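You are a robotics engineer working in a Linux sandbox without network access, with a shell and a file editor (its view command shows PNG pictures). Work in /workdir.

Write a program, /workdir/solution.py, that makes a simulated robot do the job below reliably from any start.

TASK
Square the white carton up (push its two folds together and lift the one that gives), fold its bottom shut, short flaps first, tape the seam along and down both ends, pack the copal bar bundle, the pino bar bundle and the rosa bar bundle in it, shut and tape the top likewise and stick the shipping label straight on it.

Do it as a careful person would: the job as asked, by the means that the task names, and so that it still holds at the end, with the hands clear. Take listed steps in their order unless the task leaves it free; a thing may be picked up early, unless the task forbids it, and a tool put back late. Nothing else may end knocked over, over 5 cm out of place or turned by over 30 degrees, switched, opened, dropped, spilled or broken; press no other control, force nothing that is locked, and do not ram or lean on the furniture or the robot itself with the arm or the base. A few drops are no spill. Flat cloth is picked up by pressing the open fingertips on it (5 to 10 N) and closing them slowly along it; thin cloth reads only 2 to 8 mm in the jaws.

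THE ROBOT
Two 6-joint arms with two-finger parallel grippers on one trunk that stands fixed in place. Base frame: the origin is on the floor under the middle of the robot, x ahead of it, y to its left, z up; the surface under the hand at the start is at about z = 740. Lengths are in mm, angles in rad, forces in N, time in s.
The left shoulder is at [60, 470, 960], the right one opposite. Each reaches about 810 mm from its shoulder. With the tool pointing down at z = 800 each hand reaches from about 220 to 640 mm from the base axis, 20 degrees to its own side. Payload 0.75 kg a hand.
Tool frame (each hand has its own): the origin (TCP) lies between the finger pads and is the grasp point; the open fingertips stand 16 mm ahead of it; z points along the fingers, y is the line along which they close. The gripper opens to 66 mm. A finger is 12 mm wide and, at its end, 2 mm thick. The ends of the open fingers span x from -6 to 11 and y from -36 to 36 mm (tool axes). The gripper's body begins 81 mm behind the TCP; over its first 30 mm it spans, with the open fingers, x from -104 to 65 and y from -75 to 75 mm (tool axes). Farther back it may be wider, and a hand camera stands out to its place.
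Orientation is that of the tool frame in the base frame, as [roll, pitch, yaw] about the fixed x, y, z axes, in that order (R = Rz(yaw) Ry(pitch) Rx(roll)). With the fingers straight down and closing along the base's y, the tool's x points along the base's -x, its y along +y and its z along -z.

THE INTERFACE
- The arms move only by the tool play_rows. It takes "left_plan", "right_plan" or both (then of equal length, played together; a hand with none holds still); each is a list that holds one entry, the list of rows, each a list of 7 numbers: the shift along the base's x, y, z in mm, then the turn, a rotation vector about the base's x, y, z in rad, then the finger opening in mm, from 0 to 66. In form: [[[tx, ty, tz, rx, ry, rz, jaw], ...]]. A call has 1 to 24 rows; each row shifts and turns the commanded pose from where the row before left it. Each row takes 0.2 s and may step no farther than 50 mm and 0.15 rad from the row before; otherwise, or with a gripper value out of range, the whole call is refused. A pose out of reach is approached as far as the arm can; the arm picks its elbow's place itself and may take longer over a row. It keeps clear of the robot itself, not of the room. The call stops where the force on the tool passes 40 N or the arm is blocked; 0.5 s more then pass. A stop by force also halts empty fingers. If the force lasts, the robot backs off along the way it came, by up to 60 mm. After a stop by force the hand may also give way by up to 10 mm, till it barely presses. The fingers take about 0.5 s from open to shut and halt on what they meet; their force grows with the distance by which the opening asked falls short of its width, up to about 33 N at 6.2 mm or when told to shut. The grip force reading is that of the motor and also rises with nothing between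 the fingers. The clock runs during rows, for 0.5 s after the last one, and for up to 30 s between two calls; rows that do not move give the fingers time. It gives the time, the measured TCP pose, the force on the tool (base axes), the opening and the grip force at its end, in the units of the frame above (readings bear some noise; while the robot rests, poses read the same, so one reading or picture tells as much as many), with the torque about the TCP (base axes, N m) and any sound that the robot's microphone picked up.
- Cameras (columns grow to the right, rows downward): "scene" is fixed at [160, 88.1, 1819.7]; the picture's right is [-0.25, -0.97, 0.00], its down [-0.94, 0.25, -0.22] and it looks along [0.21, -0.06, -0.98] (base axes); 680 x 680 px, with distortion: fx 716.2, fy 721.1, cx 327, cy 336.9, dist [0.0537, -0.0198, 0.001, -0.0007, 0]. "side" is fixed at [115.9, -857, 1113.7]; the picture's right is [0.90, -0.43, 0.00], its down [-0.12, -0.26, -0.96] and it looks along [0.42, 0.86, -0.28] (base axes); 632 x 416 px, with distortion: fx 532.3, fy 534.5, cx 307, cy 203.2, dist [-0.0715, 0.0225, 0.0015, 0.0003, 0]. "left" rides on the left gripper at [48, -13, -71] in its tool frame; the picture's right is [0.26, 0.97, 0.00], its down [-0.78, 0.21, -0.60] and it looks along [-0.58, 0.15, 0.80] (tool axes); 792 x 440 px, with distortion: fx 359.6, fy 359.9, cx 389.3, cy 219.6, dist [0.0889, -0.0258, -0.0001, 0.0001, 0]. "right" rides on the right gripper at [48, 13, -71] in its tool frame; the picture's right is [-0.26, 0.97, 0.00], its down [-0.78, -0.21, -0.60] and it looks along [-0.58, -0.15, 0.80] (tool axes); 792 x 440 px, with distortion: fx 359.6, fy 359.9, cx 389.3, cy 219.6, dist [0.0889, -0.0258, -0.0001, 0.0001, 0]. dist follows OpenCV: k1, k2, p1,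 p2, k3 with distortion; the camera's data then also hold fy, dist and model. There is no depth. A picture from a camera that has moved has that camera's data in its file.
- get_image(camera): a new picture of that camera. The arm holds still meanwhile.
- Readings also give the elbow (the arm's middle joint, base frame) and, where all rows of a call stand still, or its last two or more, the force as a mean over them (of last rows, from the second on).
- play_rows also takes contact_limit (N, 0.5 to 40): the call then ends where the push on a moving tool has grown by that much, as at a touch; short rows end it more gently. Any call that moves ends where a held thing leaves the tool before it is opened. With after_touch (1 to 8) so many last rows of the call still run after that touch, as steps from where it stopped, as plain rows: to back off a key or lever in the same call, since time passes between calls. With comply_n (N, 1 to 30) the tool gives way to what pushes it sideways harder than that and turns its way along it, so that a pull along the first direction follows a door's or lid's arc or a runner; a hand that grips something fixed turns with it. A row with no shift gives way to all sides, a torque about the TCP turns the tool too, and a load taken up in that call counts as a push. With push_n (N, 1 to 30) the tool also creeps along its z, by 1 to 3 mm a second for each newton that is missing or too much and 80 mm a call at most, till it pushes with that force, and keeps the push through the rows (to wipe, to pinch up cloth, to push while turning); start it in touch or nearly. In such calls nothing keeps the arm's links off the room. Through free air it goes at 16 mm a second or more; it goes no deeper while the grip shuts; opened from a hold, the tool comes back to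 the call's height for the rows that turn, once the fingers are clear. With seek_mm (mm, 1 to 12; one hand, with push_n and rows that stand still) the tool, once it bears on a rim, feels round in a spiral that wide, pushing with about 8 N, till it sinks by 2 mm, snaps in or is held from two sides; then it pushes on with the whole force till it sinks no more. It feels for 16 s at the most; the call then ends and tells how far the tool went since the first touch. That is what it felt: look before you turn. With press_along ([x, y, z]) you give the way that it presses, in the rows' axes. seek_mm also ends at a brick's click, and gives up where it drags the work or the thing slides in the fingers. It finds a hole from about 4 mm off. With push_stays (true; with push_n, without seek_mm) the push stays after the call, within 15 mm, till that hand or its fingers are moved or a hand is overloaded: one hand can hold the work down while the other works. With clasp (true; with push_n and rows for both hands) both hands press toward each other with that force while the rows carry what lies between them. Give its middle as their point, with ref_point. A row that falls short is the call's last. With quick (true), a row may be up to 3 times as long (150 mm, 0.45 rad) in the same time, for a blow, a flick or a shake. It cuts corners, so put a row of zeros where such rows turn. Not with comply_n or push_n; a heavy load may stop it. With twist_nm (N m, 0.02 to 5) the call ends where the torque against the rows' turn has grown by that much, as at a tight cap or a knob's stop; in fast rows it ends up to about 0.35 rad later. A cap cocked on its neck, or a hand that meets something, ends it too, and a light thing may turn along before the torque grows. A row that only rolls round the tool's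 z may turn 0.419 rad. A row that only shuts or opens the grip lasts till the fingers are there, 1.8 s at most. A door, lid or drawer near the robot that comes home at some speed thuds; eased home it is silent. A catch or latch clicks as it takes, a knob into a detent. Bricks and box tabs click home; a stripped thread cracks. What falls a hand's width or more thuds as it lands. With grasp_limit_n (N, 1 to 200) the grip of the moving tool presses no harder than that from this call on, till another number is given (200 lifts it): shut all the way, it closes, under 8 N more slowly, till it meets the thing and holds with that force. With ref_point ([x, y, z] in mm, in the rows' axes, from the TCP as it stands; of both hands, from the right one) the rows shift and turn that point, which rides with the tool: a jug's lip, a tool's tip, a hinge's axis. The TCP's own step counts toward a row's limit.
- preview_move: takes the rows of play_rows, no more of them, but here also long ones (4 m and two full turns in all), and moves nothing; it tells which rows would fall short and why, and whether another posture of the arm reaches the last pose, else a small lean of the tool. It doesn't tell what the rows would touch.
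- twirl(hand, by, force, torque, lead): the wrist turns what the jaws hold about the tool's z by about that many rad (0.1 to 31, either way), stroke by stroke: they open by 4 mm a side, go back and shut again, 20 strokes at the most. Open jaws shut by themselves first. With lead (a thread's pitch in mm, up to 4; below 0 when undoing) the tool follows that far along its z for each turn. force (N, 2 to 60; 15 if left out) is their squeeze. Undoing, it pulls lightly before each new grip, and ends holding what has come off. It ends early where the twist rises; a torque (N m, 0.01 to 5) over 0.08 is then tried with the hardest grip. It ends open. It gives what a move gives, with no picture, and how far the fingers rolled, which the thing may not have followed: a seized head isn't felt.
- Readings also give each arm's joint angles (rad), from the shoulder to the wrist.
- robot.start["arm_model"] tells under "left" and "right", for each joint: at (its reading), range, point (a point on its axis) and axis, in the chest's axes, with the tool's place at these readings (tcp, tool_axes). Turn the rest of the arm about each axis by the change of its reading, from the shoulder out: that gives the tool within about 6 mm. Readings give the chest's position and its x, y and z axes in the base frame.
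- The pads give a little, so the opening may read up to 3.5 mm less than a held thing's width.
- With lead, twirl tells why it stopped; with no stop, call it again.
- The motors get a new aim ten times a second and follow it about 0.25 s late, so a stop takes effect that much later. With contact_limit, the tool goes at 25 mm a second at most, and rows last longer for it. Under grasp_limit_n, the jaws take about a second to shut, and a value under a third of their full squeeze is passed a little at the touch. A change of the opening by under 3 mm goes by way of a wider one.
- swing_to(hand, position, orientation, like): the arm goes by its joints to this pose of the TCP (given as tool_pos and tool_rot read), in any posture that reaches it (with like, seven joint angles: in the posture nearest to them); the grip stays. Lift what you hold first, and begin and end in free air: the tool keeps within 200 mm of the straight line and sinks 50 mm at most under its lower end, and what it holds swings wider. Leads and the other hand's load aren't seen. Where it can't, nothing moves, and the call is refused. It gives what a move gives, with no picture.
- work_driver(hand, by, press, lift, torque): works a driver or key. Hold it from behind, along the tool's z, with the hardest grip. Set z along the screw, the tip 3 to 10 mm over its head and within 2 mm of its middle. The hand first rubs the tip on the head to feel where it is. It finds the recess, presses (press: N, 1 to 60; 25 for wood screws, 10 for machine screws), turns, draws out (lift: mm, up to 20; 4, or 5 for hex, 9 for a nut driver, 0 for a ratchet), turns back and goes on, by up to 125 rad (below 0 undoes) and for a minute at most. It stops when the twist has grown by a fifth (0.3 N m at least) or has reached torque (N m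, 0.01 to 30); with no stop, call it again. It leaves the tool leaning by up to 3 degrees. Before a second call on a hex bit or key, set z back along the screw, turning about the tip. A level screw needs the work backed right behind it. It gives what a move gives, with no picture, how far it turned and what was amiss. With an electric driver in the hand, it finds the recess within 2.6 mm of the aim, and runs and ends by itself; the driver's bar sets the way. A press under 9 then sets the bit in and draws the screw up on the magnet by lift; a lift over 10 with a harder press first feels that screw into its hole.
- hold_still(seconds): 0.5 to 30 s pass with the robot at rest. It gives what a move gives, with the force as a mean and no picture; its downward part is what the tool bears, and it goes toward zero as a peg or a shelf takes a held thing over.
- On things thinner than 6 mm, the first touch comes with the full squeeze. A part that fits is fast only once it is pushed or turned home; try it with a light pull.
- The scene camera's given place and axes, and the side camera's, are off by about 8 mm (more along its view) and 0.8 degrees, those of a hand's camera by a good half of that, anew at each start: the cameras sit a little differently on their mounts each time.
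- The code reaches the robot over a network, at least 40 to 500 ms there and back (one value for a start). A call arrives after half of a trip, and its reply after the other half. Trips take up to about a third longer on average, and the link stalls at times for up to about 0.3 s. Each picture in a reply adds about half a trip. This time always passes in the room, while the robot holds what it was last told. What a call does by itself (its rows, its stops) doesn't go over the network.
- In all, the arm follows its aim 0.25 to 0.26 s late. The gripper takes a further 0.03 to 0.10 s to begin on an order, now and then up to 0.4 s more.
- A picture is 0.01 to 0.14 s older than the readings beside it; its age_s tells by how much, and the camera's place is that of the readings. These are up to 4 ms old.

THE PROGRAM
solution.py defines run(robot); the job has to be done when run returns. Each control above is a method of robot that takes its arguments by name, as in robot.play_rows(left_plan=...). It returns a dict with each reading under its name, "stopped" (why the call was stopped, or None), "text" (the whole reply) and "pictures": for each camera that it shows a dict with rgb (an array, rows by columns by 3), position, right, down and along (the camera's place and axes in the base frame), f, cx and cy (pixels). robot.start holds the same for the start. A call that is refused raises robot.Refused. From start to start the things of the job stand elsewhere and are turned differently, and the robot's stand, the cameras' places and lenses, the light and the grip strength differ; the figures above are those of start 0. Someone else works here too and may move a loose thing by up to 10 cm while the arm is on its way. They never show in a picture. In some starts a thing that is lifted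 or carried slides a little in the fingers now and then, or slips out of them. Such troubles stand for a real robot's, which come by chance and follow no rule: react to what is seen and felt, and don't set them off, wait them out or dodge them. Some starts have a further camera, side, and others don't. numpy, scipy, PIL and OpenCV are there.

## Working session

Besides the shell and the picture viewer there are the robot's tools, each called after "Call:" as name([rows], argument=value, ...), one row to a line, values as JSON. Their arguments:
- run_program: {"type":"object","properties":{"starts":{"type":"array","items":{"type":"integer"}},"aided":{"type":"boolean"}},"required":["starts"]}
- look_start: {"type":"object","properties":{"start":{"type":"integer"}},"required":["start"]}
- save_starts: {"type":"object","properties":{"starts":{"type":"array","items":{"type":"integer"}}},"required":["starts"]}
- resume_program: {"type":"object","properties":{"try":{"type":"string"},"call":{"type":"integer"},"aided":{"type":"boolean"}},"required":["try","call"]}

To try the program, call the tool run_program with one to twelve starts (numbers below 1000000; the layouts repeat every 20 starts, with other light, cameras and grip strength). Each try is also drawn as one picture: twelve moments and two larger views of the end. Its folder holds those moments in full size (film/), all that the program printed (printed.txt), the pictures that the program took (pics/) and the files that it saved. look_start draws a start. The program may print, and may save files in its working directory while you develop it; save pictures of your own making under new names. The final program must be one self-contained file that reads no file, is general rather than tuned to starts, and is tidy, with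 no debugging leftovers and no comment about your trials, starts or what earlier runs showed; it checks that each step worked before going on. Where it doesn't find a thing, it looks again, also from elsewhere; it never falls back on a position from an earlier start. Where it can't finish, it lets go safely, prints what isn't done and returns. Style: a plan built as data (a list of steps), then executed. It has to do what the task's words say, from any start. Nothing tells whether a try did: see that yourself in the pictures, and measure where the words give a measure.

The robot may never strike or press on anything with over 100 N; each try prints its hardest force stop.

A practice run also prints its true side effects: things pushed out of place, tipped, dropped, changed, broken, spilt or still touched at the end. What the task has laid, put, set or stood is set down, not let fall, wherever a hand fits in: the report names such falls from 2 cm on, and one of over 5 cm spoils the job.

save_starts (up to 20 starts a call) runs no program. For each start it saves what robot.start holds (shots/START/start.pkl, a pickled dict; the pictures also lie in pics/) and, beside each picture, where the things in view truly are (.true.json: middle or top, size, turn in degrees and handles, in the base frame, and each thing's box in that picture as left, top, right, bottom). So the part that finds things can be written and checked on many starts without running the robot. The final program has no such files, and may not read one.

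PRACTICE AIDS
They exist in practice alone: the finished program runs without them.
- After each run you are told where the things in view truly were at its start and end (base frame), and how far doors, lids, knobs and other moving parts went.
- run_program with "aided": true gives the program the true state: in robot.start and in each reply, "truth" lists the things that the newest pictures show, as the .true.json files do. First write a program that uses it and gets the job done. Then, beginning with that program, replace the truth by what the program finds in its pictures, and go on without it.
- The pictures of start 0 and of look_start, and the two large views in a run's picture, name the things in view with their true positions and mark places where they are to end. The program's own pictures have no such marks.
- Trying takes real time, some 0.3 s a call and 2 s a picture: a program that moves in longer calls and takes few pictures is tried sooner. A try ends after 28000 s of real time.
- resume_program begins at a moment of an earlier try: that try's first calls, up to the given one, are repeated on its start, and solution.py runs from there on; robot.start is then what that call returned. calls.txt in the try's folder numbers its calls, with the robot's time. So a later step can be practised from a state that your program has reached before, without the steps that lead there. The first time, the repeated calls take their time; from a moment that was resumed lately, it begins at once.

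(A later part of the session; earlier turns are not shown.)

```bash
cd /workdir/dev; cat src/00_head.py src/05_shapes.py src/10_arm.py src/20_cam.py
```

```text
"""Erect, pack, seal and label a folding carton with two arms.

Lengths are in mm and poses are (position, rotation matrix) in the base frame.
The job is the list of steps PLAN at the end of the file; run() executes it.
"""
import copy
import itertools

import cv2
import numpy as np
from scipy import ndimage
from scipy.spatial.transform import Rotation

X, Y, Z = np.eye(3)
TABLE = 740.0


class Trouble(Exception):
    """A step did not have its effect."""


# ---------------------------------------------------------------- geometry

def vec(*a):
    return np.array(a[0] if len(a) == 1 else a, float)


def norm(v):
    return np.linalg.norm(v, axis=-1)


def unit(v):
    return vec(v) / norm(v)[..., None]


def sin(deg):
    return np.sin(np.radians(deg))


def cos(deg):
    return np.cos(np.radians(deg))


def heading(deg):
    return vec(cos(deg), sin(deg), 0)


def yaw_of(v):
    return float(np.degrees(np.arctan2(v[1], v[0])))


def wrap(deg, period=360):
    return (deg + period / 2) % period - period / 2


def spin(rotvec):
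    return Rotation.from_rotvec(rotvec).as_matrix()


def rotvec(R):
    return Rotation.from_matrix(R).as_rotvec()


def turn(axis, deg):
    return spin(unit(axis) * np.radians(deg))


def frame(z, x):
    """The rotation with this z axis whose x axis lies nearest to x."""
    z = unit(z)
    x = unit(vec(x) - z * (z @ x))
    return np.stack([x, np.cross(z, x), z], 1)


def level(yaw):
    return about_z(np.radians(yaw))


def leaning(toward, tilt, x):
    """A tool that points down, tilted toward a level direction."""
    return frame(toward * sin(tilt) - Z * cos(tilt), x)


def changed(thing, **values):
    thing = copy.copy(thing)
    vars(thing).update(values)
    return thing


def about_y(a):
    c, s, o = np.cos(a), np.sin(a), 0 * a
    return vec([c, o, -s], [o, o + 1, o], [s, o, c]).T


def about_z(a):
    c, s, o = np.cos(a), np.sin(a), 0 * a
    return vec([c, s, o], [-s, c, o], [o, o, o + 1]).T


class Block:
    """A cuboid: its middle, its half sizes, the colours that it shows and its axes."""

    def __init__(self, p, half, paints="", R=np.eye(3)):
        self.p, self.half, self.paints, self.R = vec(p), vec(half), paints, R

    def moved(self, p, R):
        return type(self)(p + R @ self.p, self.half, self.paints, R @ self.R)

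    def excess(self, local):
        return np.abs(local) - self.half

    def distance(self, points):
        d = self.excess((points - self.p) @ self.R)
        return norm(np.maximum(d, 0)) + np.minimum(d.max(-1), 0)

    def points(self, step=1000):
        """A grid of points that fills the block; at the least, its corners."""
        lines = [np.linspace(-h, h, int(2 * h / step) + 2) if h > 2 else 0 for h in self.half]
        return self.p + np.stack(np.meshgrid(*lines), -1).reshape(-1, 3) @ self.R.T

    def depth(self, eye, rays):
        """How far each ray from the eye goes till it meets the block."""
        start, rays = (eye - self.p) @ self.R, rays @ self.R + 1e-9
        a, b = (-self.half - start) / rays, (self.half - start) / rays
        near, far = np.minimum(a, b).max(-1), np.maximum(a, b).min(-1)
        return np.where((near < far) & (near > 0), near, np.inf)

    def outline(self, eye, step=9):
        """Points on the outline, each with its direction; all in the block's own axes."""
        found = []
        for i, j, k in (0, 1, 2), (1, 2, 0), (2, 0, 1):
            for a, b in itertools.product((1, -1), repeat=2):
                if (a * eye[j] > self.half[j]) != (b * eye[k] > self.half[k]):
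                    for t in spaced(self.half[i], step):
                        row = [0] * 6
                        row[i], row[j], row[k], row[3 + i] = t, a * self.half[j], b * self.half[k], 1
                        found.append(row)
        return found


class Drum(Block):
    """A cylinder about its z axis."""

    def excess(self, local):
        return np.stack([norm(local[..., :2]), np.abs(local[..., 2])], -1) - self.half[1:]

    def outline(self, eye, step=7):
        found, (radius, half) = [], self.half[1:]
        for side in 1, -1:
            for out in map(heading, spaced(180, np.degrees(step / radius))):
                if (out @ eye > radius) != (side * eye[2] > half):
                    found.append([*(out * radius + Z * side * half), -out[1], out[0], 0])
            out = heading(yaw_of(eye) + side * np.degrees(np.arccos(min(radius / norm(eye[:2]), 1))))
            if norm(eye[:2]) > radius:
                found += [[*(out * radius + Z * t), *Z] for t in spaced(half, step)]
        return found


def spaced(half, step):
    return np.linspace(-half, half, int(2 * half / step) + 2)[1:-1]


# ---------------------------------------------------------------- arms

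UPPER_ARM = vec(59.55, 0, 300)
FOREARM = 300.0
HAND = 199.8
TIP = 16.0
REACH = 598.0
JOINT_MIN = vec(-3.0, -1.7, 0.06, -3.0, 0.12, -3.02)
JOINT_MAX = vec(3.0, 1.19, 3.05, 3.0, 2.16, 3.02)
FRICTION = vec(3, 5, 5, 6, 4.5, 7) / 1000             # rad by which a joint stops short
LOAD_FRICTION = vec(0, 2.3, 1.2, 0, 0, 0) / 1000      # and more, per N m that it carries
COMPLIANCE = vec(5, 3.9, 1.7, 11, 4.5, 15) / 1000     # rad by which a joint yields per N m


class Arm:
    """Kinematics of one arm, with the joint offsets found by calibration."""

    def __init__(self, name, side):
        self.name = name
        self.side = side
        self.shoulder = vec(60, 470 * side, 960)
        self.offsets = np.zeros(6)   # true joint angles minus their readings
        self.read = None             # joint readings
        self.aim = None              # pose that the robot is being told
        self.goal = None             # true pose that the hand is meant to have
        self.lead = np.zeros(6)      # way in which each joint last moved
        self.trim = np.zeros(6)
        self.jaw = 66.0
        self.push = np.zeros(3)      # force that the fingertips are meant to exert
        self.carried = 0.0, Z        # weight in the hand and its place in the tool frame
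        self.cargo = np.zeros((0, 4))  # spheres, in the tool frame, that stand for what it holds

    def chain(self, q):
        """A point and the direction of each joint axis, and the tool pose."""
        s = -self.side
        upper = about_z(s * q[0]) @ about_y(q[1])
        elbow = self.shoulder + upper @ UPPER_ARM
        fore = upper @ about_y(q[2]) @ about_z(s * q[3])
        wrist = elbow + FOREARM * fore[:, 2]
        R = fore @ about_y(q[4]) @ about_z(s * q[5])
        points = vec(self.shoulder, self.shoulder, elbow, wrist, wrist, wrist)
        axes = vec(s * Z, upper[:, 1], upper[:, 1], s * fore[:, 2], fore[:, 1], s * R[:, 2])
        return points, axes, (wrist + HAND * R[:, 2], R)

    def fk(self, q):
        return self.chain(q)[2]

    def ik(self, p, R):
        """The joint angles for a pose, or for each of a stack of poses."""
        s = -self.side
        w = p - HAND * R[..., 2] - self.shoulder
        upper, d = norm(UPPER_ARM), np.clip(norm(w), 50, 605)
        pan, dip = np.arctan2(w[..., 1], w[..., 0]), np.arctan2(norm(w[..., :2]), w[..., 2])
        lift = dip - np.arccos((upper**2 + d**2 - FOREARM**2) / (2 * upper * d))
        lift -= np.arctan2(UPPER_ARM[0], UPPER_ARM[2])
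        fore = dip + np.arccos((FOREARM**2 + d**2 - upper**2) / (2 * FOREARM * d))
        M = (about_y(-fore) @ about_z(-pan) @ R).T
        return vec(s * pan, lift, fore - lift, s * np.arctan2(M[2, 1], M[2, 0]),
                   np.arccos(np.clip(M[2, 2], -1, 1)), s * np.arctan2(M[1, 2], -M[0, 2])).T

    def slack(self, p, R):
        """How far a pose lies inside the arm's range, roughly in mm."""
        q = self.ik(p, R) - self.offsets
        stretch = norm(p - HAND * R[..., 2] - self.shoulder)
        return np.minimum(REACH - stretch, 300 * np.minimum(q - JOINT_MIN, JOINT_MAX - q).min(-1))

    def load(self, q, push):
        """Torque on each joint from the weights and from a push of the fingertips."""
        points, axes, (p, R) = self.chain(q)
        shoulder, elbow, wrist = points[1:4]
        forces = ((2, -7.8 * Z, 0.3 * shoulder + 0.7 * elbow), (3, -7.4 * Z, 0.35 * elbow + 0.65 * wrist),
                  (6, -7.3 * Z, wrist + R @ vec(-10, 0, 95)), (6, -push, p + TIP * R[:, 2]),
                  (6, -self.carried[0] * Z, p + R @ self.carried[1]))
        return sum((np.cross(at - points, force) * axes).sum(1) * (np.arange(6) < joints)
                   for joints, force, at in forces) / 1000

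    @property
    def pose(self):
        return self.fk(self.read + self.offsets)

    @property
    def tip(self):
        p, R = self.pose
        return p + TIP * R[:, 2]

    def aim_for(self, p, R, push):
        """Take on a new goal; give the aim that makes up for the joints' friction and give."""
        q = self.ik(p, R)
        self.lead = np.clip(self.lead + (q - self.ik(*self.goal)) / 0.0015, -1, 1)
        self.goal, self.push = (p, R), push
        load = self.load(q, push)
        friction = FRICTION + LOAD_FRICTION * np.abs(load)
        return self.fk(q - self.offsets + self.trim + friction * self.lead - COMPLIANCE * load)


# ---------------------------------------------------------------- cameras

PAINTS = {   # red, green over red and blue over red, where white card is (1, 1, 1)
    "card": (0.8, 1, 1), "bench": (0.52, 0.81, 0.65), "wrap": (0.68, 0.915, 0.85),
    "copal": (0.78, 1.08, 1.13), "pino": (0.8, 0.95, 1.035), "rosa": (0.83, 0.9, 0.945),
    "slate": (0.3, 1.07, 1.17), "black": (0.2, 1, 1.02), "red": (0.6, 0.4, 0.36),
    "tape": (0.55, 0.65, 0.33), "green": (0.5, 1.35, 1.15), "blue": (0.55, 1.2, 1.55),
    "floor": (0.24, 0.89, 0.74)}


class View:
    """A picture, the place from which it was taken and how the arms then stood."""

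    def __init__(self, name, picture, arms):
        self.name = name
        self.arm = next((arm for arm in arms if arm.name == name), None)
        self.postures = {arm: (arm.read, arm.width) for arm in arms}
        self.rgb = np.ascontiguousarray(picture["rgb"], np.uint8)
        self.K = vec([picture["f"], 0, picture["cx"]],
                     [0, picture.get("fy", picture["f"]), picture["cy"]], [0, 0, 1])
        self.dist = vec(picture.get("dist", [0] * 5))
        self.p = vec(picture["position"])
        self.R = frame(picture["along"], picture["right"])
        self.mount = self.p, self.R
        if self.arm:
            self.read = self.arm.read
            p, R = self.arm.fk(self.read)
            self.mount = R.T @ (self.p - p), R.T @ self.R

    def correct(self, error):
        """Apply the camera's mounting error and its arm's joint offsets."""
        self.p, self.R = self.mount[0] + error[:3], spin(error[3:]) @ self.mount[1]
        if self.arm:
            p, R = self.arm.fk(self.read + self.arm.offsets)
            self.p, self.R = p + R @ self.p, R @ self.R
        return self

    def bearings(self, pixels):
        n = cv2.undistortPoints(vec(pixels).reshape(-1, 1, 2), self.K, self.dist)[:, 0]
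        return unit(np.c_[n, np.ones(len(n))])

    def project(self, points):
        c = (points - self.p) @ self.R
        depth = np.maximum(c[..., 2], 1e-3)
        x, y = c[..., 0] / depth, c[..., 1] / depth
        k1, k2, p1, p2, k3 = self.dist
        r2 = np.minimum(x * x + y * y, 2.5)
        s = 1 + r2 * (k1 + r2 * (k2 + r2 * k3)) + 2 * np.clip(p1 * y + p2 * x, -0.1, 0.1)
        return np.stack([x * s + p2 * r2, y * s + p1 * r2], -1) * self.K.diagonal()[:2] + self.K[:2, 2]

    def develop(self, white):
        """Name the colour of each pixel, and find how far off an arm is in the way."""
        self.image = cv2.GaussianBlur(np.minimum(self.rgb / white, 255 / white.max()), (0, 0), 0.8) + 0.01
        shade = np.dstack([0.13 * np.log(self.image[..., 0]), self.image[..., 1:] / self.image[..., :1]])
        self.paints = np.argmin([norm(shade - (0.13 * np.log(r), g, b)) for r, g, b in PAINTS.values()], 0)
        rows, columns = np.mgrid[4:self.rgb.shape[0] + 4:8, 4:self.rgb.shape[1] + 4:8]
        rays = self.bearings(np.dstack([columns, rows])) @ self.R.T
        body = np.concatenate([whole_arm(arm, *posture) for arm, posture in self.postures.items()])
        offset, radius = body[:, :3] - self.p, body[:, 3] + 0.012 * norm(body[:, :3] - self.p)
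        along = rays @ offset.T
        hit = (along > 0) & (norm(offset) > radius + 8) & (norm(offset) ** 2 - along**2 < radius**2)
        self.arm_depth = np.where(hit, along, np.inf).min(1).reshape(rows.shape)
        return self

    def pixels(self, points):
        return np.clip(self.project(points), 0, vec(self.rgb.shape[1::-1]) - 1).T[::-1]

    def colours(self, points):
        pixels = self.pixels(points)
        return vec([ndimage.map_coordinates(self.image[..., k], pixels, order=1) for k in range(3)]).T

    def painted(self, points, paints):
        """Whether the picture shows each point in one of the named colours."""
        row, column = np.rint(self.pixels(points)).astype(int)
        return np.isin(list(PAINTS), paints.split())[self.paints[row, column]].T

    def shows(self, points, screens=()):
        """Whether each point is in the picture, with neither the robot nor a screen before it."""
        row, column = self.pixels(points).astype(int)
        height, width = self.paints.shape
        depth, rays = norm(points - self.p), unit(points - self.p)
        seen = ((row > 3) & (row < height - 4) & (column > 3) & (column < width - 4)).T
        seen &= (rays @ self.R[:, 2] > 0.5) & (self.arm_depth[row // 8, column // 8].T > depth)
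        for block in (STAND, *screens):
            seen[seen] = block.depth(self.p, rays[seen]) > depth[seen]
        return seen


def features(view):
    grey = cv2.cvtColor(view.rgb, cv2.COLOR_RGB2GRAY)
    grey = cv2.resize(grey, None, fx=2, fy=2, interpolation=cv2.INTER_CUBIC)
    keys, looks = cv2.SIFT_create(1500, contrastThreshold=0.015).detectAndCompute(grey, None)
    if len(keys) < 20:
        return None
    pixels = vec([k.pt for k in keys]) / 2 - 0.375
    return view.bearings(pixels), np.sqrt(looks / looks.sum(1, keepdims=True))


def shared_rays(a, b):
    """Bearings of the features that two pictures have in common."""
    score = a[1] @ b[1].T
    best = score.argmax(1)
    second, first = np.partition(score, -2, axis=1)[:, -2:].T
    keep = (1 - first < 0.56 * (1 - second)) & (score.argmax(0)[best] == np.arange(len(best)))
    ra, rb = a[0][keep], b[0][best[keep]]
    if len(ra) < 15:
        return None
    _, agree = cv2.findEssentialMat(ra[:, :2] / ra[:, 2:], rb[:, :2] / rb[:, 2:], np.eye(3),
                                    cv2.RANSAC, 0.99, 1 / 400)
    if agree is None or np.count_nonzero(agree) < 14:
        return None
    pick = np.flatnonzero(agree)
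    pick = pick[::len(pick) // 60 + 1]
    return ra[pick], rb[pick]


def fit_errors(views, arms):
    """Find the joint offsets and camera errors that make the rays of all views meet.

    Sets the arms' offsets; gives the errors by camera and the median miss in rad.
    """
    found = [features(v) for v in views]
    pairs = [(i, j, shared_rays(found[i], found[j]))
             for i, j in itertools.combinations(range(len(views)), 2) if found[i] and found[j]]
    pairs = [(np.full(len(r[0]), i), np.full(len(r[0]), j), *r) for i, j, r in pairs if r]
    if len(pairs) < len(views):
        raise Trouble("the pictures have too little in common")
    i, j, ra, rb = (np.concatenate(column) for column in zip(*pairs))
    names = sorted({v.name for v in views})
    joint_spread = vec(20, 5, 5, 40, 40, 40) / 1000

    def errors(x):
        for arm, z in zip(arms, x.reshape(-1, 6)):
            arm.offsets = z * joint_spread
        on_hand = [arm.name for arm in arms]
        return {n: z * np.repeat([3, 0.006] if n in on_hand else [10, 0.012], 3)
                for n, z in zip(names, x.reshape(-1, 6)[len(arms):])}

    def misses(x):
        e = errors(x)
        p = vec([v.correct(e[v.name]).p for v in views])
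        R = vec([v.R for v in views])
        a, b = np.einsum("nij,nj->ni", R[i], ra), np.einsum("nij,nj->ni", R[j], rb)
        na, nb = np.cross(p[j] - p[i], a), np.cross(p[j] - p[i], b)
        return (na * b).sum(1) / np.hypot(norm(na), norm(nb))

    x = np.zeros(6 * (len(arms) + len(names)))
    for scale in (0.06, 0.02, 0.008, 0.003, 0.0015, 0.001, 0.001, 0.001):
        r = misses(x)
        J = np.stack([(misses(x + 1e-4 * e) - r) / 1e-4 for e in np.eye(len(x))], 1)
        w = 0.1 / (scale**2 + r**2)
        x -= np.linalg.solve(J.T @ (J * w[:, None]) + np.eye(len(x)), J.T @ (r * w) + x)
    return errors(x), float(np.median(np.abs(misses(x))))
```

```bash
cd /workdir/dev; cat src/30_rig.py src/35_room.py src/40_things.py src/45_sight.py src/50_start.py
```

```text
# ---------------------------------------------------------------- the robot

NO_PUSH = np.zeros(3)


class Way:
    """A waypoint of one hand: the TCP at p, or the fingertips at tip, or a shift by.

    Turn and jaw stay as they are if left out; the push ends unless it is given again.
    """

    def __init__(self, p=None, R=None, jaw=None, tip=None, by=None, push=NO_PUSH, rows=1):
        self.p, self.R, self.jaw, self.tip, self.by = p, R, jaw, tip, by
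        self.push, self.rows = push, rows

    def after(self, p, R, jaw, push):
        R = R if self.R is None else self.R
        if self.p is not None:
            p = self.p
        if self.tip is not None:
            p = self.tip - TIP * R[:, 2]
        if self.by is not None:
            p = p + self.by
        return p, R, jaw if self.jaw is None else self.jaw, push if self.push is None else self.push


def stay(rows=1, jaw=None):
    return Way(jaw=jaw, push=None, rows=rows)


class Rig:
    """The robot, moved and read in true coordinates."""

    def __init__(self, robot):
        self.robot = robot
        self.left, self.right = self.arms = Arm("left", 1), Arm("right", -1)
        self.fixed_cameras = [c for c in ("scene", "side") if c in robot.start["pictures"]]
        self.camera_errors = {}
        self.things = {}
        self.take(robot.start)
        self.rest_here()

    def take(self, reply):
        for arm in self.arms:
            R = Rotation.from_euler("xyz", reply[arm.name + "_tool_rot"]).as_matrix()
            arm.read = arm.ik(vec(reply[arm.name + "_tool_pos"]), R)
            arm.width = reply[arm.name + "_gripper_width"]
            arm.force = vec(reply[arm.name + "_wrist_force"])

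    def rest_here(self):
        self.unsure = {arm.name for arm in self.arms}
        for arm in self.arms:
            arm.aim, arm.goal, arm.push = arm.fk(arm.read), arm.pose, NO_PUSH

    def call(self, control, **arguments):
        reply = getattr(self.robot, control)(**arguments)
        self.take(reply)
        return reply

    def look(self, camera):
        picture = self.robot.get_image(camera=camera)["pictures"][camera]
        view = View(camera, picture, getattr(self, camera, None))
        return view.correct(self.camera_errors.get(camera, np.zeros(6)))

    def swing(self, arm, p, R):
        """Go to a pose by an absolute command, which also makes the aim known."""
        arm.aim = arm.aim_for(p, R, NO_PUSH)
        self.call("swing_to", hand=arm.name, position=arm.aim[0].tolist(),
                  orientation=Rotation.from_matrix(arm.aim[1]).as_euler("xyz").tolist(),
                  like=np.insert(arm.ik(*arm.aim), 2, 0).tolist())
        self.unsure.discard(arm.name)

    def play(self, paths, **options):
        """Follow {arm: [(p, R, jaw, push), ...]}, one entry a row."""
        for arm, path in paths.items():
            if min(arm.slack(*station[:2]) for station in path) < min(0, arm.slack(*arm.goal) - 1):
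                raise Trouble(f"the {arm.name} hand cannot reach there")
        rows = []
        for stations in zip(*paths.values()):
            steps = []
            for arm, (p, R, jaw, push) in zip(paths, stations):
                old, arm.aim, arm.jaw = arm.aim, arm.aim_for(p, R, push), jaw
                steps.append(np.r_[arm.aim[0] - old[0], rotvec(arm.aim[1] @ old[1].T), jaw])
            steps = vec(steps)
            parts = int(max(norm(steps[:, :3]).max() / 49, norm(steps[:, 3:6]).max() / 0.148)) + 1
            steps[:, :6] /= parts
            rows += [steps] * parts
        for first in range(0, len(rows), 24):
            plans = {arm.name + "_plan": [vec(rows[first:first + 24])[:, k].tolist()]
                     for k, arm in enumerate(paths)}
            reply = self.call("play_rows", **plans, **options)
            if reply["stopped"] or any("out of reach" in key for key in reply):
                self.rest_here()
                raise Trouble(f"a move was cut short ({reply['stopped'] or 'out of reach'})")

    def go(self, ways, speed=150, **options):
        """Move through {arm: [Way, ...]} in straight lines, the hands in step (speed in mm/s)."""
        paths = {arm: [(*arm.goal, arm.jaw, arm.push)] for arm in ways}
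        for leg in itertools.zip_longest(*ways.values(), fillvalue=stay()):
            ends = [(path[-1], way.after(*path[-1])) for path, way in zip(paths.values(), leg)]
            span = max(max(norm(b[0] - a[0]), 220 * norm(rotvec(b[1] @ a[1].T))) for a, b in ends)
            count = max(int(np.ceil(span / (0.2 * speed))), *(way.rows for way in leg))
            for path, (a, b) in zip(paths.values(), ends):
                path += [(a[0] + t * (b[0] - a[0]), spin(t * rotvec(b[1] @ a[1].T)) @ a[1],
                          b[2], a[3] + t * (b[3] - a[3])) for t in np.arange(1, count + 1) / count]
        self.play({arm: path[1:] for arm, path in paths.items()}, **options)

    def blocks(self, *but):
        """All that stands on the bench, but for the named things."""
        return [block for name, thing in self.things.items() if name not in but for block in thing.blocks()]

    def travel(self, ways):
        """Move to {arm: Way} through free air, by the plainest route that keeps clear."""
        routes = {arm: detours(arm, *way.after(*arm.goal, arm.jaw, NO_PUSH)[:3]) for arm, way in ways.items()}
        blocks = self.blocks()

        def timed(option):
            waiting, *picks = option
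            moves = {arm: routes[arm][pick] for arm, pick in zip(routes, picks)}
            if waiting:
                moves[waiting] = [stay()] * len(moves[self.other(waiting)]) + moves[waiting]
            return moves

        def margin(option, enough):
            moves = timed(option)
            return passage({arm: [stay()] + moves.get(arm, []) for arm in self.arms}, blocks)

        orders = (None, *ways) if len(ways) > 1 else (None,)
        options = mixes(orders, *(range(len(route)) for route in routes.values()))
        self.go(timed(choose("move the hands", margin, options)), speed=500)
        for arm in ways:
            if arm.name in self.unsure or norm(arm.pose[0] - arm.goal[0]) > 9:
                self.swing(arm, *arm.goal)

    def other(self, arm):
        return self.right if arm is self.left else self.left

    def settle(self, *arms):
        """Trim away what the free hands still miss their goals by."""
        self.go({arm: [stay()] for arm in arms})
        for arm in arms:
            miss = arm.ik(*arm.goal) - arm.offsets - arm.read
            off = np.abs(miss) > 0.0015
            arm.trim += miss * off
            arm.lead = np.where(off, np.sign(miss), arm.lead)
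        self.go({arm: [stay(2)] for arm in arms})

    def feel_down(self, arms, depth=9):
        """Lower the hands bit by bit till they rest on something; give their tips' heights."""
        heights = {}
        for _ in range(int(depth / 1.5)):
            self.go({arm: [Way(by=-1.5 * Z)] for arm in arms if arm not in heights})
            for arm in arms:
                lag = arm.pose[0][2] - arm.goal[0][2]
                if arm.force[2] + 2 * lag > 12 and arm.force[2] > 4:
                    heights.setdefault(arm, arm.tip[2])
            if len(heights) == len(arms):
                break
        return [heights.get(arm, arm.tip[2]) for arm in arms]


# ---------------------------------------------------------------- room to move

BENCH = Block((500, 0, TABLE - 100), (900, 1500, 100))
STAND = Block((-115, 0, 733), (300, 700, 100))
FINGER_BALLS = vec((2, 0, 9, 6), (3, 4, -8, 8), (6, 8, -28, 11), (9, 11, -50, 14), (10, 14, -72, 17))
HAND_BALLS = vec(*((0, y, -96, 15) for y in (-60, -35, 35, 60)),
                 *((x, y, -96, 15) for x in (-20, 20) for y in (-25, 0, 25)),
                 (48, 13, -83, 17), (48, -13, -83, 17), (-52, 0, -118, 22), (-84, 0, -108, 24),
                 (0, 0, -130, 32), (0, 0, -165, 28), (0, 0, -200, 32))
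FOREARM_BALLS = 7


def poses(arm, route, count=0):
    """Positions, rotations and jaws along a list of ways, kept up for at least count entries."""
    states = [(*arm.goal, arm.jaw, NO_PUSH)]
    for way in route + [stay()] * (count - len(route)):
        states.append(way.after(*states[-1]))
    return [vec(column) for column in zip(*states[1:])][:3]


def balls(arm, p, R, jaw):
    """Spheres (x, y, z, radius) for the forearm, hand, fingers and cargo in each of the poses."""
    finger = FINGER_BALLS + np.outer(jaw, [0, 0.5, 0, 0])[:, None]
    rigid = [np.tile(part, (len(p), 1, 1)) for part in (HAND_BALLS, arm.cargo)]
    hand = np.concatenate([rigid[0], finger, finger * [1, -1, 1, 1], rigid[1]], 1)
    hand[..., :3] = p[:, None] + hand[..., :3] @ R.transpose(0, 2, 1)
    q = arm.ik(p, R)
    elbow = arm.shoulder + about_z(-arm.side * q[:, 0]) @ about_y(q[:, 1]) @ UPPER_ARM
    fore = np.linspace(elbow, p - HAND * R[..., 2], FOREARM_BALLS, endpoint=False, axis=1)
    return np.concatenate([np.insert(fore, 3, 30, axis=2), hand], 1)


def whole_arm(arm, read, jaw):
    """Spheres that cover all of an arm at those readings, with no gaps between them."""
    joints, _, (p, R) = arm.chain(read + arm.offsets)
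    body = balls(arm, p[None], R[None], [jaw])[0]
    fingers = [np.linspace([*(p + R @ (2, side * (jaw / 2 + 1), 11)), 6.5],
                           [*(p + R @ (0, side * (jaw / 2 + 20), -70)), 24], 16) for side in (1, -1)]
    limbs = [np.linspace([*a, 45], [*b, 45], 9) for a, b in zip((joints[0] - 130 * Z, *joints[1:3]), joints[1:4])]
    return np.concatenate([body[FOREARM_BALLS:FOREARM_BALLS + len(HAND_BALLS)], *fingers, *limbs])


def margins(ways, blocks=(), touched=()):
    """Yield the margins, in mm, by which {arm: [Way, ...]} stay in reach and clear of things.

    Fingers and cargo, but no other part, may meet the bench and the blocks that are touched.
    """
    count, bodies = max(map(len, ways.values())), []
    for arm, route in ways.items():
        p, R, jaw = poses(arm, route, count)
        yield arm.slack(p, R)
        q = arm.ik(p, R)
        yield 60 * (1.6 - np.abs(np.diff(q, axis=0, prepend=q[:1])))
        bodies.append(balls(arm, p, R, jaw))
    for body in bodies:
        bare = body[:, :FOREARM_BALLS + len(HAND_BALLS)]
        for some, part in ((STAND, *blocks), body), ((BENCH, *touched), bare):
            for block in some:
                yield block.distance(part[..., :3]) - part[..., 3]
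    for a, b in itertools.combinations(bodies, 2):
        yield norm(a[:, :, None, :3] - b[:, None, :, :3]) - a[:, :, None, 3] - b[:, None, :, 3] - 6


def room(ways, blocks=(), touched=(), enough=-np.inf):
    """The least of those margins; the search ends early once it is not enough."""
    least = np.inf
    for margin in margins(ways, blocks, touched):
        least = min(least, margin.min())
        if least < enough:
            break
    return least


def passage(ways, blocks):
    """The least margin of a move, where a tight place at its very start or end is no fault."""
    steps = np.max([norm(np.diff(poses(arm, route, max(map(len, ways.values())))[0], axis=0))
                    for arm, route in ways.items()], 0)
    gone = np.r_[0, np.cumsum(steps + 5)]
    near_start, near_end = np.clip(1.5 - gone / 60, 0, 1), np.clip(1.5 - (gone[-1] - gone) / 60, 0, 1)
    least = np.inf
    for margin in margins(ways, blocks):
        m = margin.reshape(len(gone), -1).min(1)
        excuse = np.maximum(np.maximum(near_start, m == m[0]) * max(12 - m[0], 0),
                            np.maximum(near_end, m == m[-1]) * max(12 - m[-1], 0))
        least = min(least, (m + excuse).min())
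    return least


def detours(arm, p, R, jaw):
    """Routes of a free hand to a pose, turning its joints evenly, the plainest first."""
    def lifted(p, R, up, back=0):
        p = p + Z * up + unit((parked(arm)[0] - p) * [1, 1, 0] + 1e-3) * back
        stretch = p - HAND * R[:, 2] - arm.shoulder
        q = arm.ik(p - unit(stretch) * max(norm(stretch) - REACH + 14, 0), R) - arm.offsets
        return arm.fk(np.clip(q, JOINT_MIN + 0.045, JOINT_MAX - 0.045) + arm.offsets)

    def through(*vias):
        route, stops = [], (arm.goal, *vias, (p, R))
        for a, b in zip(stops, stops[1:]):
            qa, qb = arm.ik(*a), arm.ik(*b)
            count = int(norm((qb - qa) * [1.3, 1.3, 1, 0.8, 1, 0.8]) / 0.13) + 1
            for t in np.arange(1, count + 1) / count:
                here = arm.fk(qa + t * (qb - qa))
                sag = a[0][2] + t * (b[0][2] - a[0][2]) - here[0][2]
                route.append(Way(*(lifted(*here, sag) if sag > 2 else here), jaw))
        return route

    here = arm.goal
    return [through(), through(lifted(*here, 70), lifted(p, R, 50)),
            through(lifted(*here, 160), lifted(p, R, 130)),
            through(lifted(*here, 50), lifted(*here, 110, 130), lifted(p, R, 110, 130), lifted(p, R, 50)),
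            through(lifted(*here, 90), lifted(*here, 150, 90), parked(arm), lifted(p, R, 150, 90), lifted(p, R, 70))]


def choose(what, margin, options, wanted=10):
    """The first of the options whose margin is as wanted, or else the one with the most."""
    best, most = None, -np.inf
    for option in options:
        found = margin(option, most)
        if found > most:
            best, most = option, found
        if most >= wanted:
            break
    if most < 0:
        raise Trouble(f"there is no room to {what}")
    return best


def mixes(*choices):
    """All combinations of the choices, those of early entries first."""
    picks = sorted(itertools.product(*(range(len(c)) for c in choices)), key=sum)
    return [tuple(c[i] for c, i in zip(choices, pick)) for pick in picks]


# ---------------------------------------------------------------- the things

PALE = "card wrap pino rosa"


class Thing:
    """Something made of parts. Marks are level patches of colour by which it is first spotted."""

    parts = marks = ()
    yaws = range(-180, 180, 5)

    def __init__(self, p=TABLE * Z, R=np.eye(3)):
        self.p, self.R = p, R

    def blocks(self):
        return [part.moved(self.p, self.R) for part in self.parts]

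    @property
    def yaw(self):
        return yaw_of(self.R[:, 0])

    @property
    def foot(self):
        return vec(*self.p[:2], TABLE)

    def placed(self, x, y, yaw):
        R = level(yaw - self.yaw)
        return changed(self, p=vec(x, y, TABLE) + R @ (self.p - self.foot), R=R @ self.R)

    def nudged(self, x, axes):
        return changed(self, p=self.p + axes @ x[:3], R=spin(axes @ np.radians(x[3:6])) @ self.R)


class Bundle(Thing):
    yaws = range(-90, 90, 4)
    half = vec(86.5, 17, 12)

    def __init__(self, band):
        super().__init__()
        film = PALE + " copal"
        self.parts = [Block((0, 0, 12.5), self.half, film)]
        self.marks = [Block((0, 0, 20), (83, 13, 0), film), Block((0, 0, 20), (20, 13, 0), band)]


class Label(Thing):
    """Its x points from the edge that overhangs the feeder to the far edge."""

    parts = Block((0, 0, 0), (45, 30, 0.1), "card"),


class Feeder(Thing):
    outlet = vec(-38, 0, 75)
    parts = Block((4.5, 0, 37), (54, 59, 37), "slate black"), Label.parts[0].moved(outlet, np.eye(3))
    marks = (Block((30, 0, 75), (24, 55, 0), "slate"), Block((-20, 46, 75), (25, 10, 0), "slate"),
             Block((-20, -46, 75), (25, 10, 0), "slate"), Block(outlet, (41, 26, 0), "card"))


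class Leaflet(Thing):
    yaws = range(-40, 41, 3)
    parts = Block((-21, 0, 132.5), (1, 210, 151), "card", turn(Y, 30)),
    marks = (Block((-78, 0, 0), (16, 205, 0), PALE), Block((50, 0, 200), (28, 205, 0), PALE),
             Block((-110, 0, 0), (8, 205, 0), "bench"))


class Gun(Thing):
    """The tape gun. Its x runs along the handle to the head, its z along the roll's axle."""

    roller = vec(235, -34, 0)
    parts = (Block((5, 0, 0), (63, 10.5, 16), "red"), Drum((130, 26.5, 0), (53, 53, 26), "tape"),
             Drum((130, 26.5, 26), (37, 37, 1), "red"), Drum(roller, (12, 12, 27), "black slate tape"))
    marks = (Block((5, 0, 40), (58, 9, 0), "red"), Drum((130, 26.5, 53), (33, 33, 0), "red"),
             Drum((130, 26.5, 53), (50, 50, 0), "red tape"))

    def __init__(self, p=(TABLE + 27) * Z, R=np.eye(3)):
        super().__init__(p, R)


CARD = 3.6
LENGTH, WIDTH, FLAP = 210.0, 130.0, 65.0                  # inner sizes
END, SIDE = LENGTH / 2 + CARD / 2, WIDTH / 2 + CARD / 2   # from the middle to the middle of a wall
LONG_CREASE, SHORT_CREASE = 48.0, 44.0                    # from the middle to the flaps' creases
BOTTOM, TOP = 0, 1
LONG, SHORT = slice(0, 4, 2), slice(1, 4, 2)


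class Carton(Thing):
    """Its x runs along it, y from bottom to top, z from the front wall to the back wall."""

    yaws = range(-150, -29, 3)

    def __init__(self):
        super().__init__((TABLE + WIDTH / 2 + CARD) * Z)   # p is the middle that it has when square
        self.opened = 2.0                                  # angle between the front wall and the end walls
        self.flaps = np.zeros((2, 4))                      # folded inward, by end and wall

    @property
    def parts(self):
        """The four walls, the four bottom flaps and the four top flaps."""
        reach = WIDTH * vec(cos(self.opened), 0, sin(self.opened))
        left, right = vec(-LENGTH, 0, -WIDTH) / 2, vec(LENGTH, 0, -WIDTH) / 2
        corners = left, right, right + reach, left + reach, left
        walls, flaps = [], ([], [])
        for i, (a, b) in enumerate(zip(corners, corners[1:])):
            half, along = norm(b - a) / 2, unit(b - a)
            inward, crease = vec(-along[2], 0, along[0]), (LONG_CREASE, SHORT_CREASE)[i % 2]
            middle = (a + b - inward * CARD) / 2
            walls.append(Block(middle, (half, crease, CARD / 2), PALE, vec(along, Y, inward).T))
            for end, out in enumerate((-Y, Y)):
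                c, s = cos(self.flaps[end, i]), sin(self.flaps[end, i])
                axes = vec(along, out * c + inward * s, inward * c - out * s)
                flaps[end].append(Block(middle + out * crease + axes[1] * FLAP / 2,
                                        (half - 3, FLAP / 2, CARD / 2), PALE, axes.T))
        return walls + flaps[BOTTOM] + flaps[TOP]

    @property
    def marks(self):
        if self.opened < 45:
            return Block((WIDTH / 2, 0, 10), (165, 108, 0), "card"),
        return Block((0, 0, 45), (END, SIDE if self.stands else 110, 0), PALE + " tape"),

    @property
    def stands(self):
        return abs(self.R[2, 1]) > 0.7

    @property
    def upper(self):
        return TOP if self.R[2, 1] > 0 else BOTTOM

    @property
    def rim(self):
        """Height of the upper long creases over the bench."""
        return self.p[2] + LONG_CREASE - TABLE

    @property
    def yaw(self):
        """Heading of the long axis, toward the robot's right."""
        return wrap(super().yaw + 70, 180) - 70

    @property
    def foot(self):
        middle = self.p + self.stands * self.R[:, 0] * WIDTH / 2 * cos(self.opened)
        return vec(*middle[:2], TABLE)

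    @property
    def axes(self):
        """The foot, the long axis and the level axis across it, which points away from the robot."""
        return self.foot, heading(self.yaw), heading(self.yaw + 90)

    def folded(self, which, angle):
        flaps = self.flaps.copy()
        flaps[self.upper, which] = angle
        return changed(self, flaps=flaps)

    def nudged(self, x, axes):
        carton = self.folded(slice(4), self.flaps[self.upper] + x[7:11])
        return changed(Thing.nudged(carton, x, axes), opened=self.opened + x[6])


# ---------------------------------------------------------------- seeing

CELL = 4.0
BENCH_GRID = np.stack(np.meshgrid(np.arange(100, 900, CELL), np.arange(-820, 560, CELL), TABLE,
                                  indexing="ij"), -1)[:, :, 0]


def white_of(views):
    """The colour in which a camera shows white card; if that is overexposed, the bench tells it."""
    points = BENCH_GRID[50:160:2, 90:280:2]
    pixels = 1.0 + np.concatenate([v.rgb[tuple(v.pixels(points[v.shows(points)]).astype(int))] for v in views])
    brownest = np.argsort(pixels[:, 0] / pixels[:, 2])[int(0.65 * len(pixels)):int(0.9 * len(pixels))]
    white = np.median(pixels[brownest], 0) / (0.57, 0.46, 0.363)
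    card = pixels[norm(pixels / white - 1) < 0.2]
    return np.median(card, 0) if len(card) > 200 and white.max() < 245 else white


def evidence(views, points, paints, screens=()):
    """From 1 where all the views show the points in those colours to -1 where they show others."""
    votes, weights = 0, 0.02
    for view in views:
        weight = view.shows(points, screens) * unit(view.p - points)[..., 2] ** 2
        votes = votes + weight * (2 * view.painted(points, paints) - 1)
        weights = weights + weight
    return votes / weights


def spot(thing, views, others):
    """The thing, placed where its marks and a rim of bare bench fit the views best, and how well."""
    marks = thing.marks
    taken = np.any([block.distance(BENCH_GRID) < 12 for block in others], 0)
    maps = [np.where(taken, -float(paints != "bench"), evidence(views, BENCH_GRID + Z * height, paints, others))
            for height, paints in [(mark.p[2], mark.paints) for mark in marks] + [(0, "bench")]]
    cells = int(max(norm(mark.p[:2]) + norm(mark.half) for mark in marks) / CELL) + 6
    patch = np.stack(np.mgrid[-cells:cells + 1, -cells:cells + 1, :1], -1)[:, :, 0] * CELL
    best = []
    for yaw in thing.yaws:
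        gaps = [mark.distance(patch @ level(yaw) + Z * mark.p[2]) for mark in marks]
        shapes = [gap < 1 for gap in gaps] + [np.abs(np.min(gaps, 0) - 14) < 6]
        *inside, rim = (cv2.filter2D(m, -1, shape / shape.sum(), borderType=cv2.BORDER_CONSTANT)
                        for m, shape in zip(maps, shapes))
        score = 0.65 * np.mean(inside, 0) + 0.35 * rim
        best.append((score.max(), *BENCH_GRID.reshape(-1, 3)[score.argmax(), :2], yaw))
    score, *place = max(best)
    return thing.placed(*place), score


def outline_profiles(parts, view, others, reach):
    """Look across the parts' outline, wherever the view shows it, for edges within reach.

    Gives for each point its part, its place in that part, the direction across the outline,
    the offsets that were looked at, how much like an edge each is, and the size of a pixel.
    """
    rows = vec([[i, *row] for i, part in enumerate(parts) for row in part.outline((view.p - part.p) @ part.R)])
    index, local = rows[:, 0].astype(int), rows[:, 1:4]
    points = on_parts(parts, index, local)
    out = unit(np.cross(on_parts(parts, index, local + rows[:, 4:]) - points, points - view.p))
    out *= np.sign(((points - on_parts(parts, index, 0 * local)) * out).sum(1))[:, None]
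    depth, rays = norm(points - view.p), unit(points + 2.5 * out - view.p)
    seen = view.shows(points, others)
    for i, part in enumerate(parts):
        alike = vec([15 if other.paints == part.paints else -8 for other in parts])
        seen &= (index == i) | (part.depth(view.p, rays) > depth + alike[index])
    index, local, points, out, pixel = (a[seen] for a in (index, local, points, out, depth / view.K[0, 0]))
    step = np.maximum(0.8 * pixel, reach / 22)
    offsets = np.outer(step, np.arange(-24, 25))
    line = points[:, None] + offsets[..., None] * out[:, None]
    colour, own = view.colours(line), view.painted(line, "")
    for paints in {part.paints for part in parts}:
        some = np.isin(index, [i for i, part in enumerate(parts) if part.paints == paints])
        own[some] = view.painted(line[some], paints)
    change = norm(colour[:, 4:-2] - colour[:, 2:-4]) + 1e-6
    peak = (change / ndimage.maximum_filter1d(change, 7, axis=1)) ** 6
    edge = peak * change**2 / (change**2 + 0.08**2) * own[:, :-6] * np.where(own[:, 6:], 0.4, 1)
    return index, local, out, offsets[:, 3:-3], edge, pixel


def on_parts(parts, index, local):
    p, R = vec([part.p for part in parts]), vec([part.R for part in parts])
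    return p[index] + np.einsum("nij,nj->ni", R[index], local)


def outline_edges(thing, views, others, reach):
    parts = thing.blocks()
    return [np.concatenate(column) for column in zip(*(outline_profiles(parts, v, others, reach) for v in views))]


def support(thing, views, others):
    """The share of the thing's outline along which the views show an edge."""
    *_, offsets, edge, pixel = outline_edges(thing, views, others, 0)
    return ((edge * (np.abs(offsets) < 1.5 + pixel[:, None])).max(1) > 0.2).sum() / (len(edge) + 8)


def fit(thing, views, others, spread, axes=np.eye(3), reaches=(24, 12, 6, 4)):
    """The thing, nudged till its outline lies on the edges in the views.

    spread tells how far its shift (3), turn (3) and shape (5) may be off.
    """
    spread = np.pad(vec(spread), (0, 11 - len(spread)))
    freedoms = np.diag(spread)[spread > 0]
    x = np.zeros(len(freedoms))
    for reach in reaches:
        index, local, out, offsets, edge, pixel = outline_edges(thing.nudged(x @ freedoms, axes), views, others, reach)
        here, *moved = (on_parts(thing.nudged(y @ freedoms, axes).blocks(), index, local)
                        for y in (x, *(x + 0.01 * np.eye(len(x)))))
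        J = np.stack([((points - here) * out).sum(1) / 0.01 for points in moved], 1)
        dx = 0 * x
        for blur in reach * np.geomspace(0.6, 0.25, 8):
            variance = blur**2 + 0.5 * pixel**2
            odds = edge * np.exp(-(offsets - (J @ dx)[:, None]) ** 2 / (2 * variance[:, None])) + 1e-9
            weight = 0.3 * odds.sum(1) / (odds.sum(1) + 0.6) / variance
            found = (odds * offsets).sum(1) / odds.sum(1)
            dx = np.linalg.solve(J.T @ (J * weight[:, None]) + np.eye(len(x)), J.T @ (weight * found) - x)
        x += dx
    return thing.nudged(x @ freedoms, axes)


# ---------------------------------------------------------------- steps

DOWN = frame(-Z, -X)
WORK_MIDDLE = vec(560, -110, 780)
SURVEY = ((460, 160, 1080, 30), (260, 320, 1000, -10), (260, 140, 1100, -170),
          (340, 240, 1020, -100), (450, 300, 950, -120), (280, 480, 960, -40))


def gaze(arm, p, target, roll):
    """The tool rotation at p that shows the target in the hand's camera, beside the fingers."""
    R = frame(target - p, -Z) @ turn(Z, roll * arm.side)
    return R @ frame(vec(-0.35, 0.09 * arm.side, 0.93), X).T


def parked(arm):
    return vec(320, 500 * arm.side, 1060), DOWN


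def calibrate(job):
    """Look at the bench from several postures and find the errors of joints and cameras."""
    rig, views = job.rig, []
    for arm in rig.arms:
        rig.swing(arm, vec(380, 200 * arm.side - 40, 1060), DOWN)
    for x, y, z, roll in SURVEY:
        places = {arm: vec(x, y * arm.side - 40, z) for arm in rig.arms}
        rig.travel({arm: Way(p, gaze(arm, p, WORK_MIDDLE, roll), 66) for arm, p in places.items()})
        rig.call("hold_still", seconds=0.5)
        views += [rig.look(arm.name) for arm in rig.arms]
    rig.travel({arm: Way(*parked(arm)) for arm in rig.arms})
    views += [rig.look(camera) for camera in rig.fixed_cameras]
    goals = [arm.ik(*arm.goal) - arm.offsets for arm in rig.arms]
    rig.camera_errors, miss = fit_errors(views, rig.arms)
    for arm, q in zip(rig.arms, goals):
        arm.goal = arm.fk(q + arm.offsets)
    if miss > 0.002:
        raise Trouble("the pictures do not agree")
```

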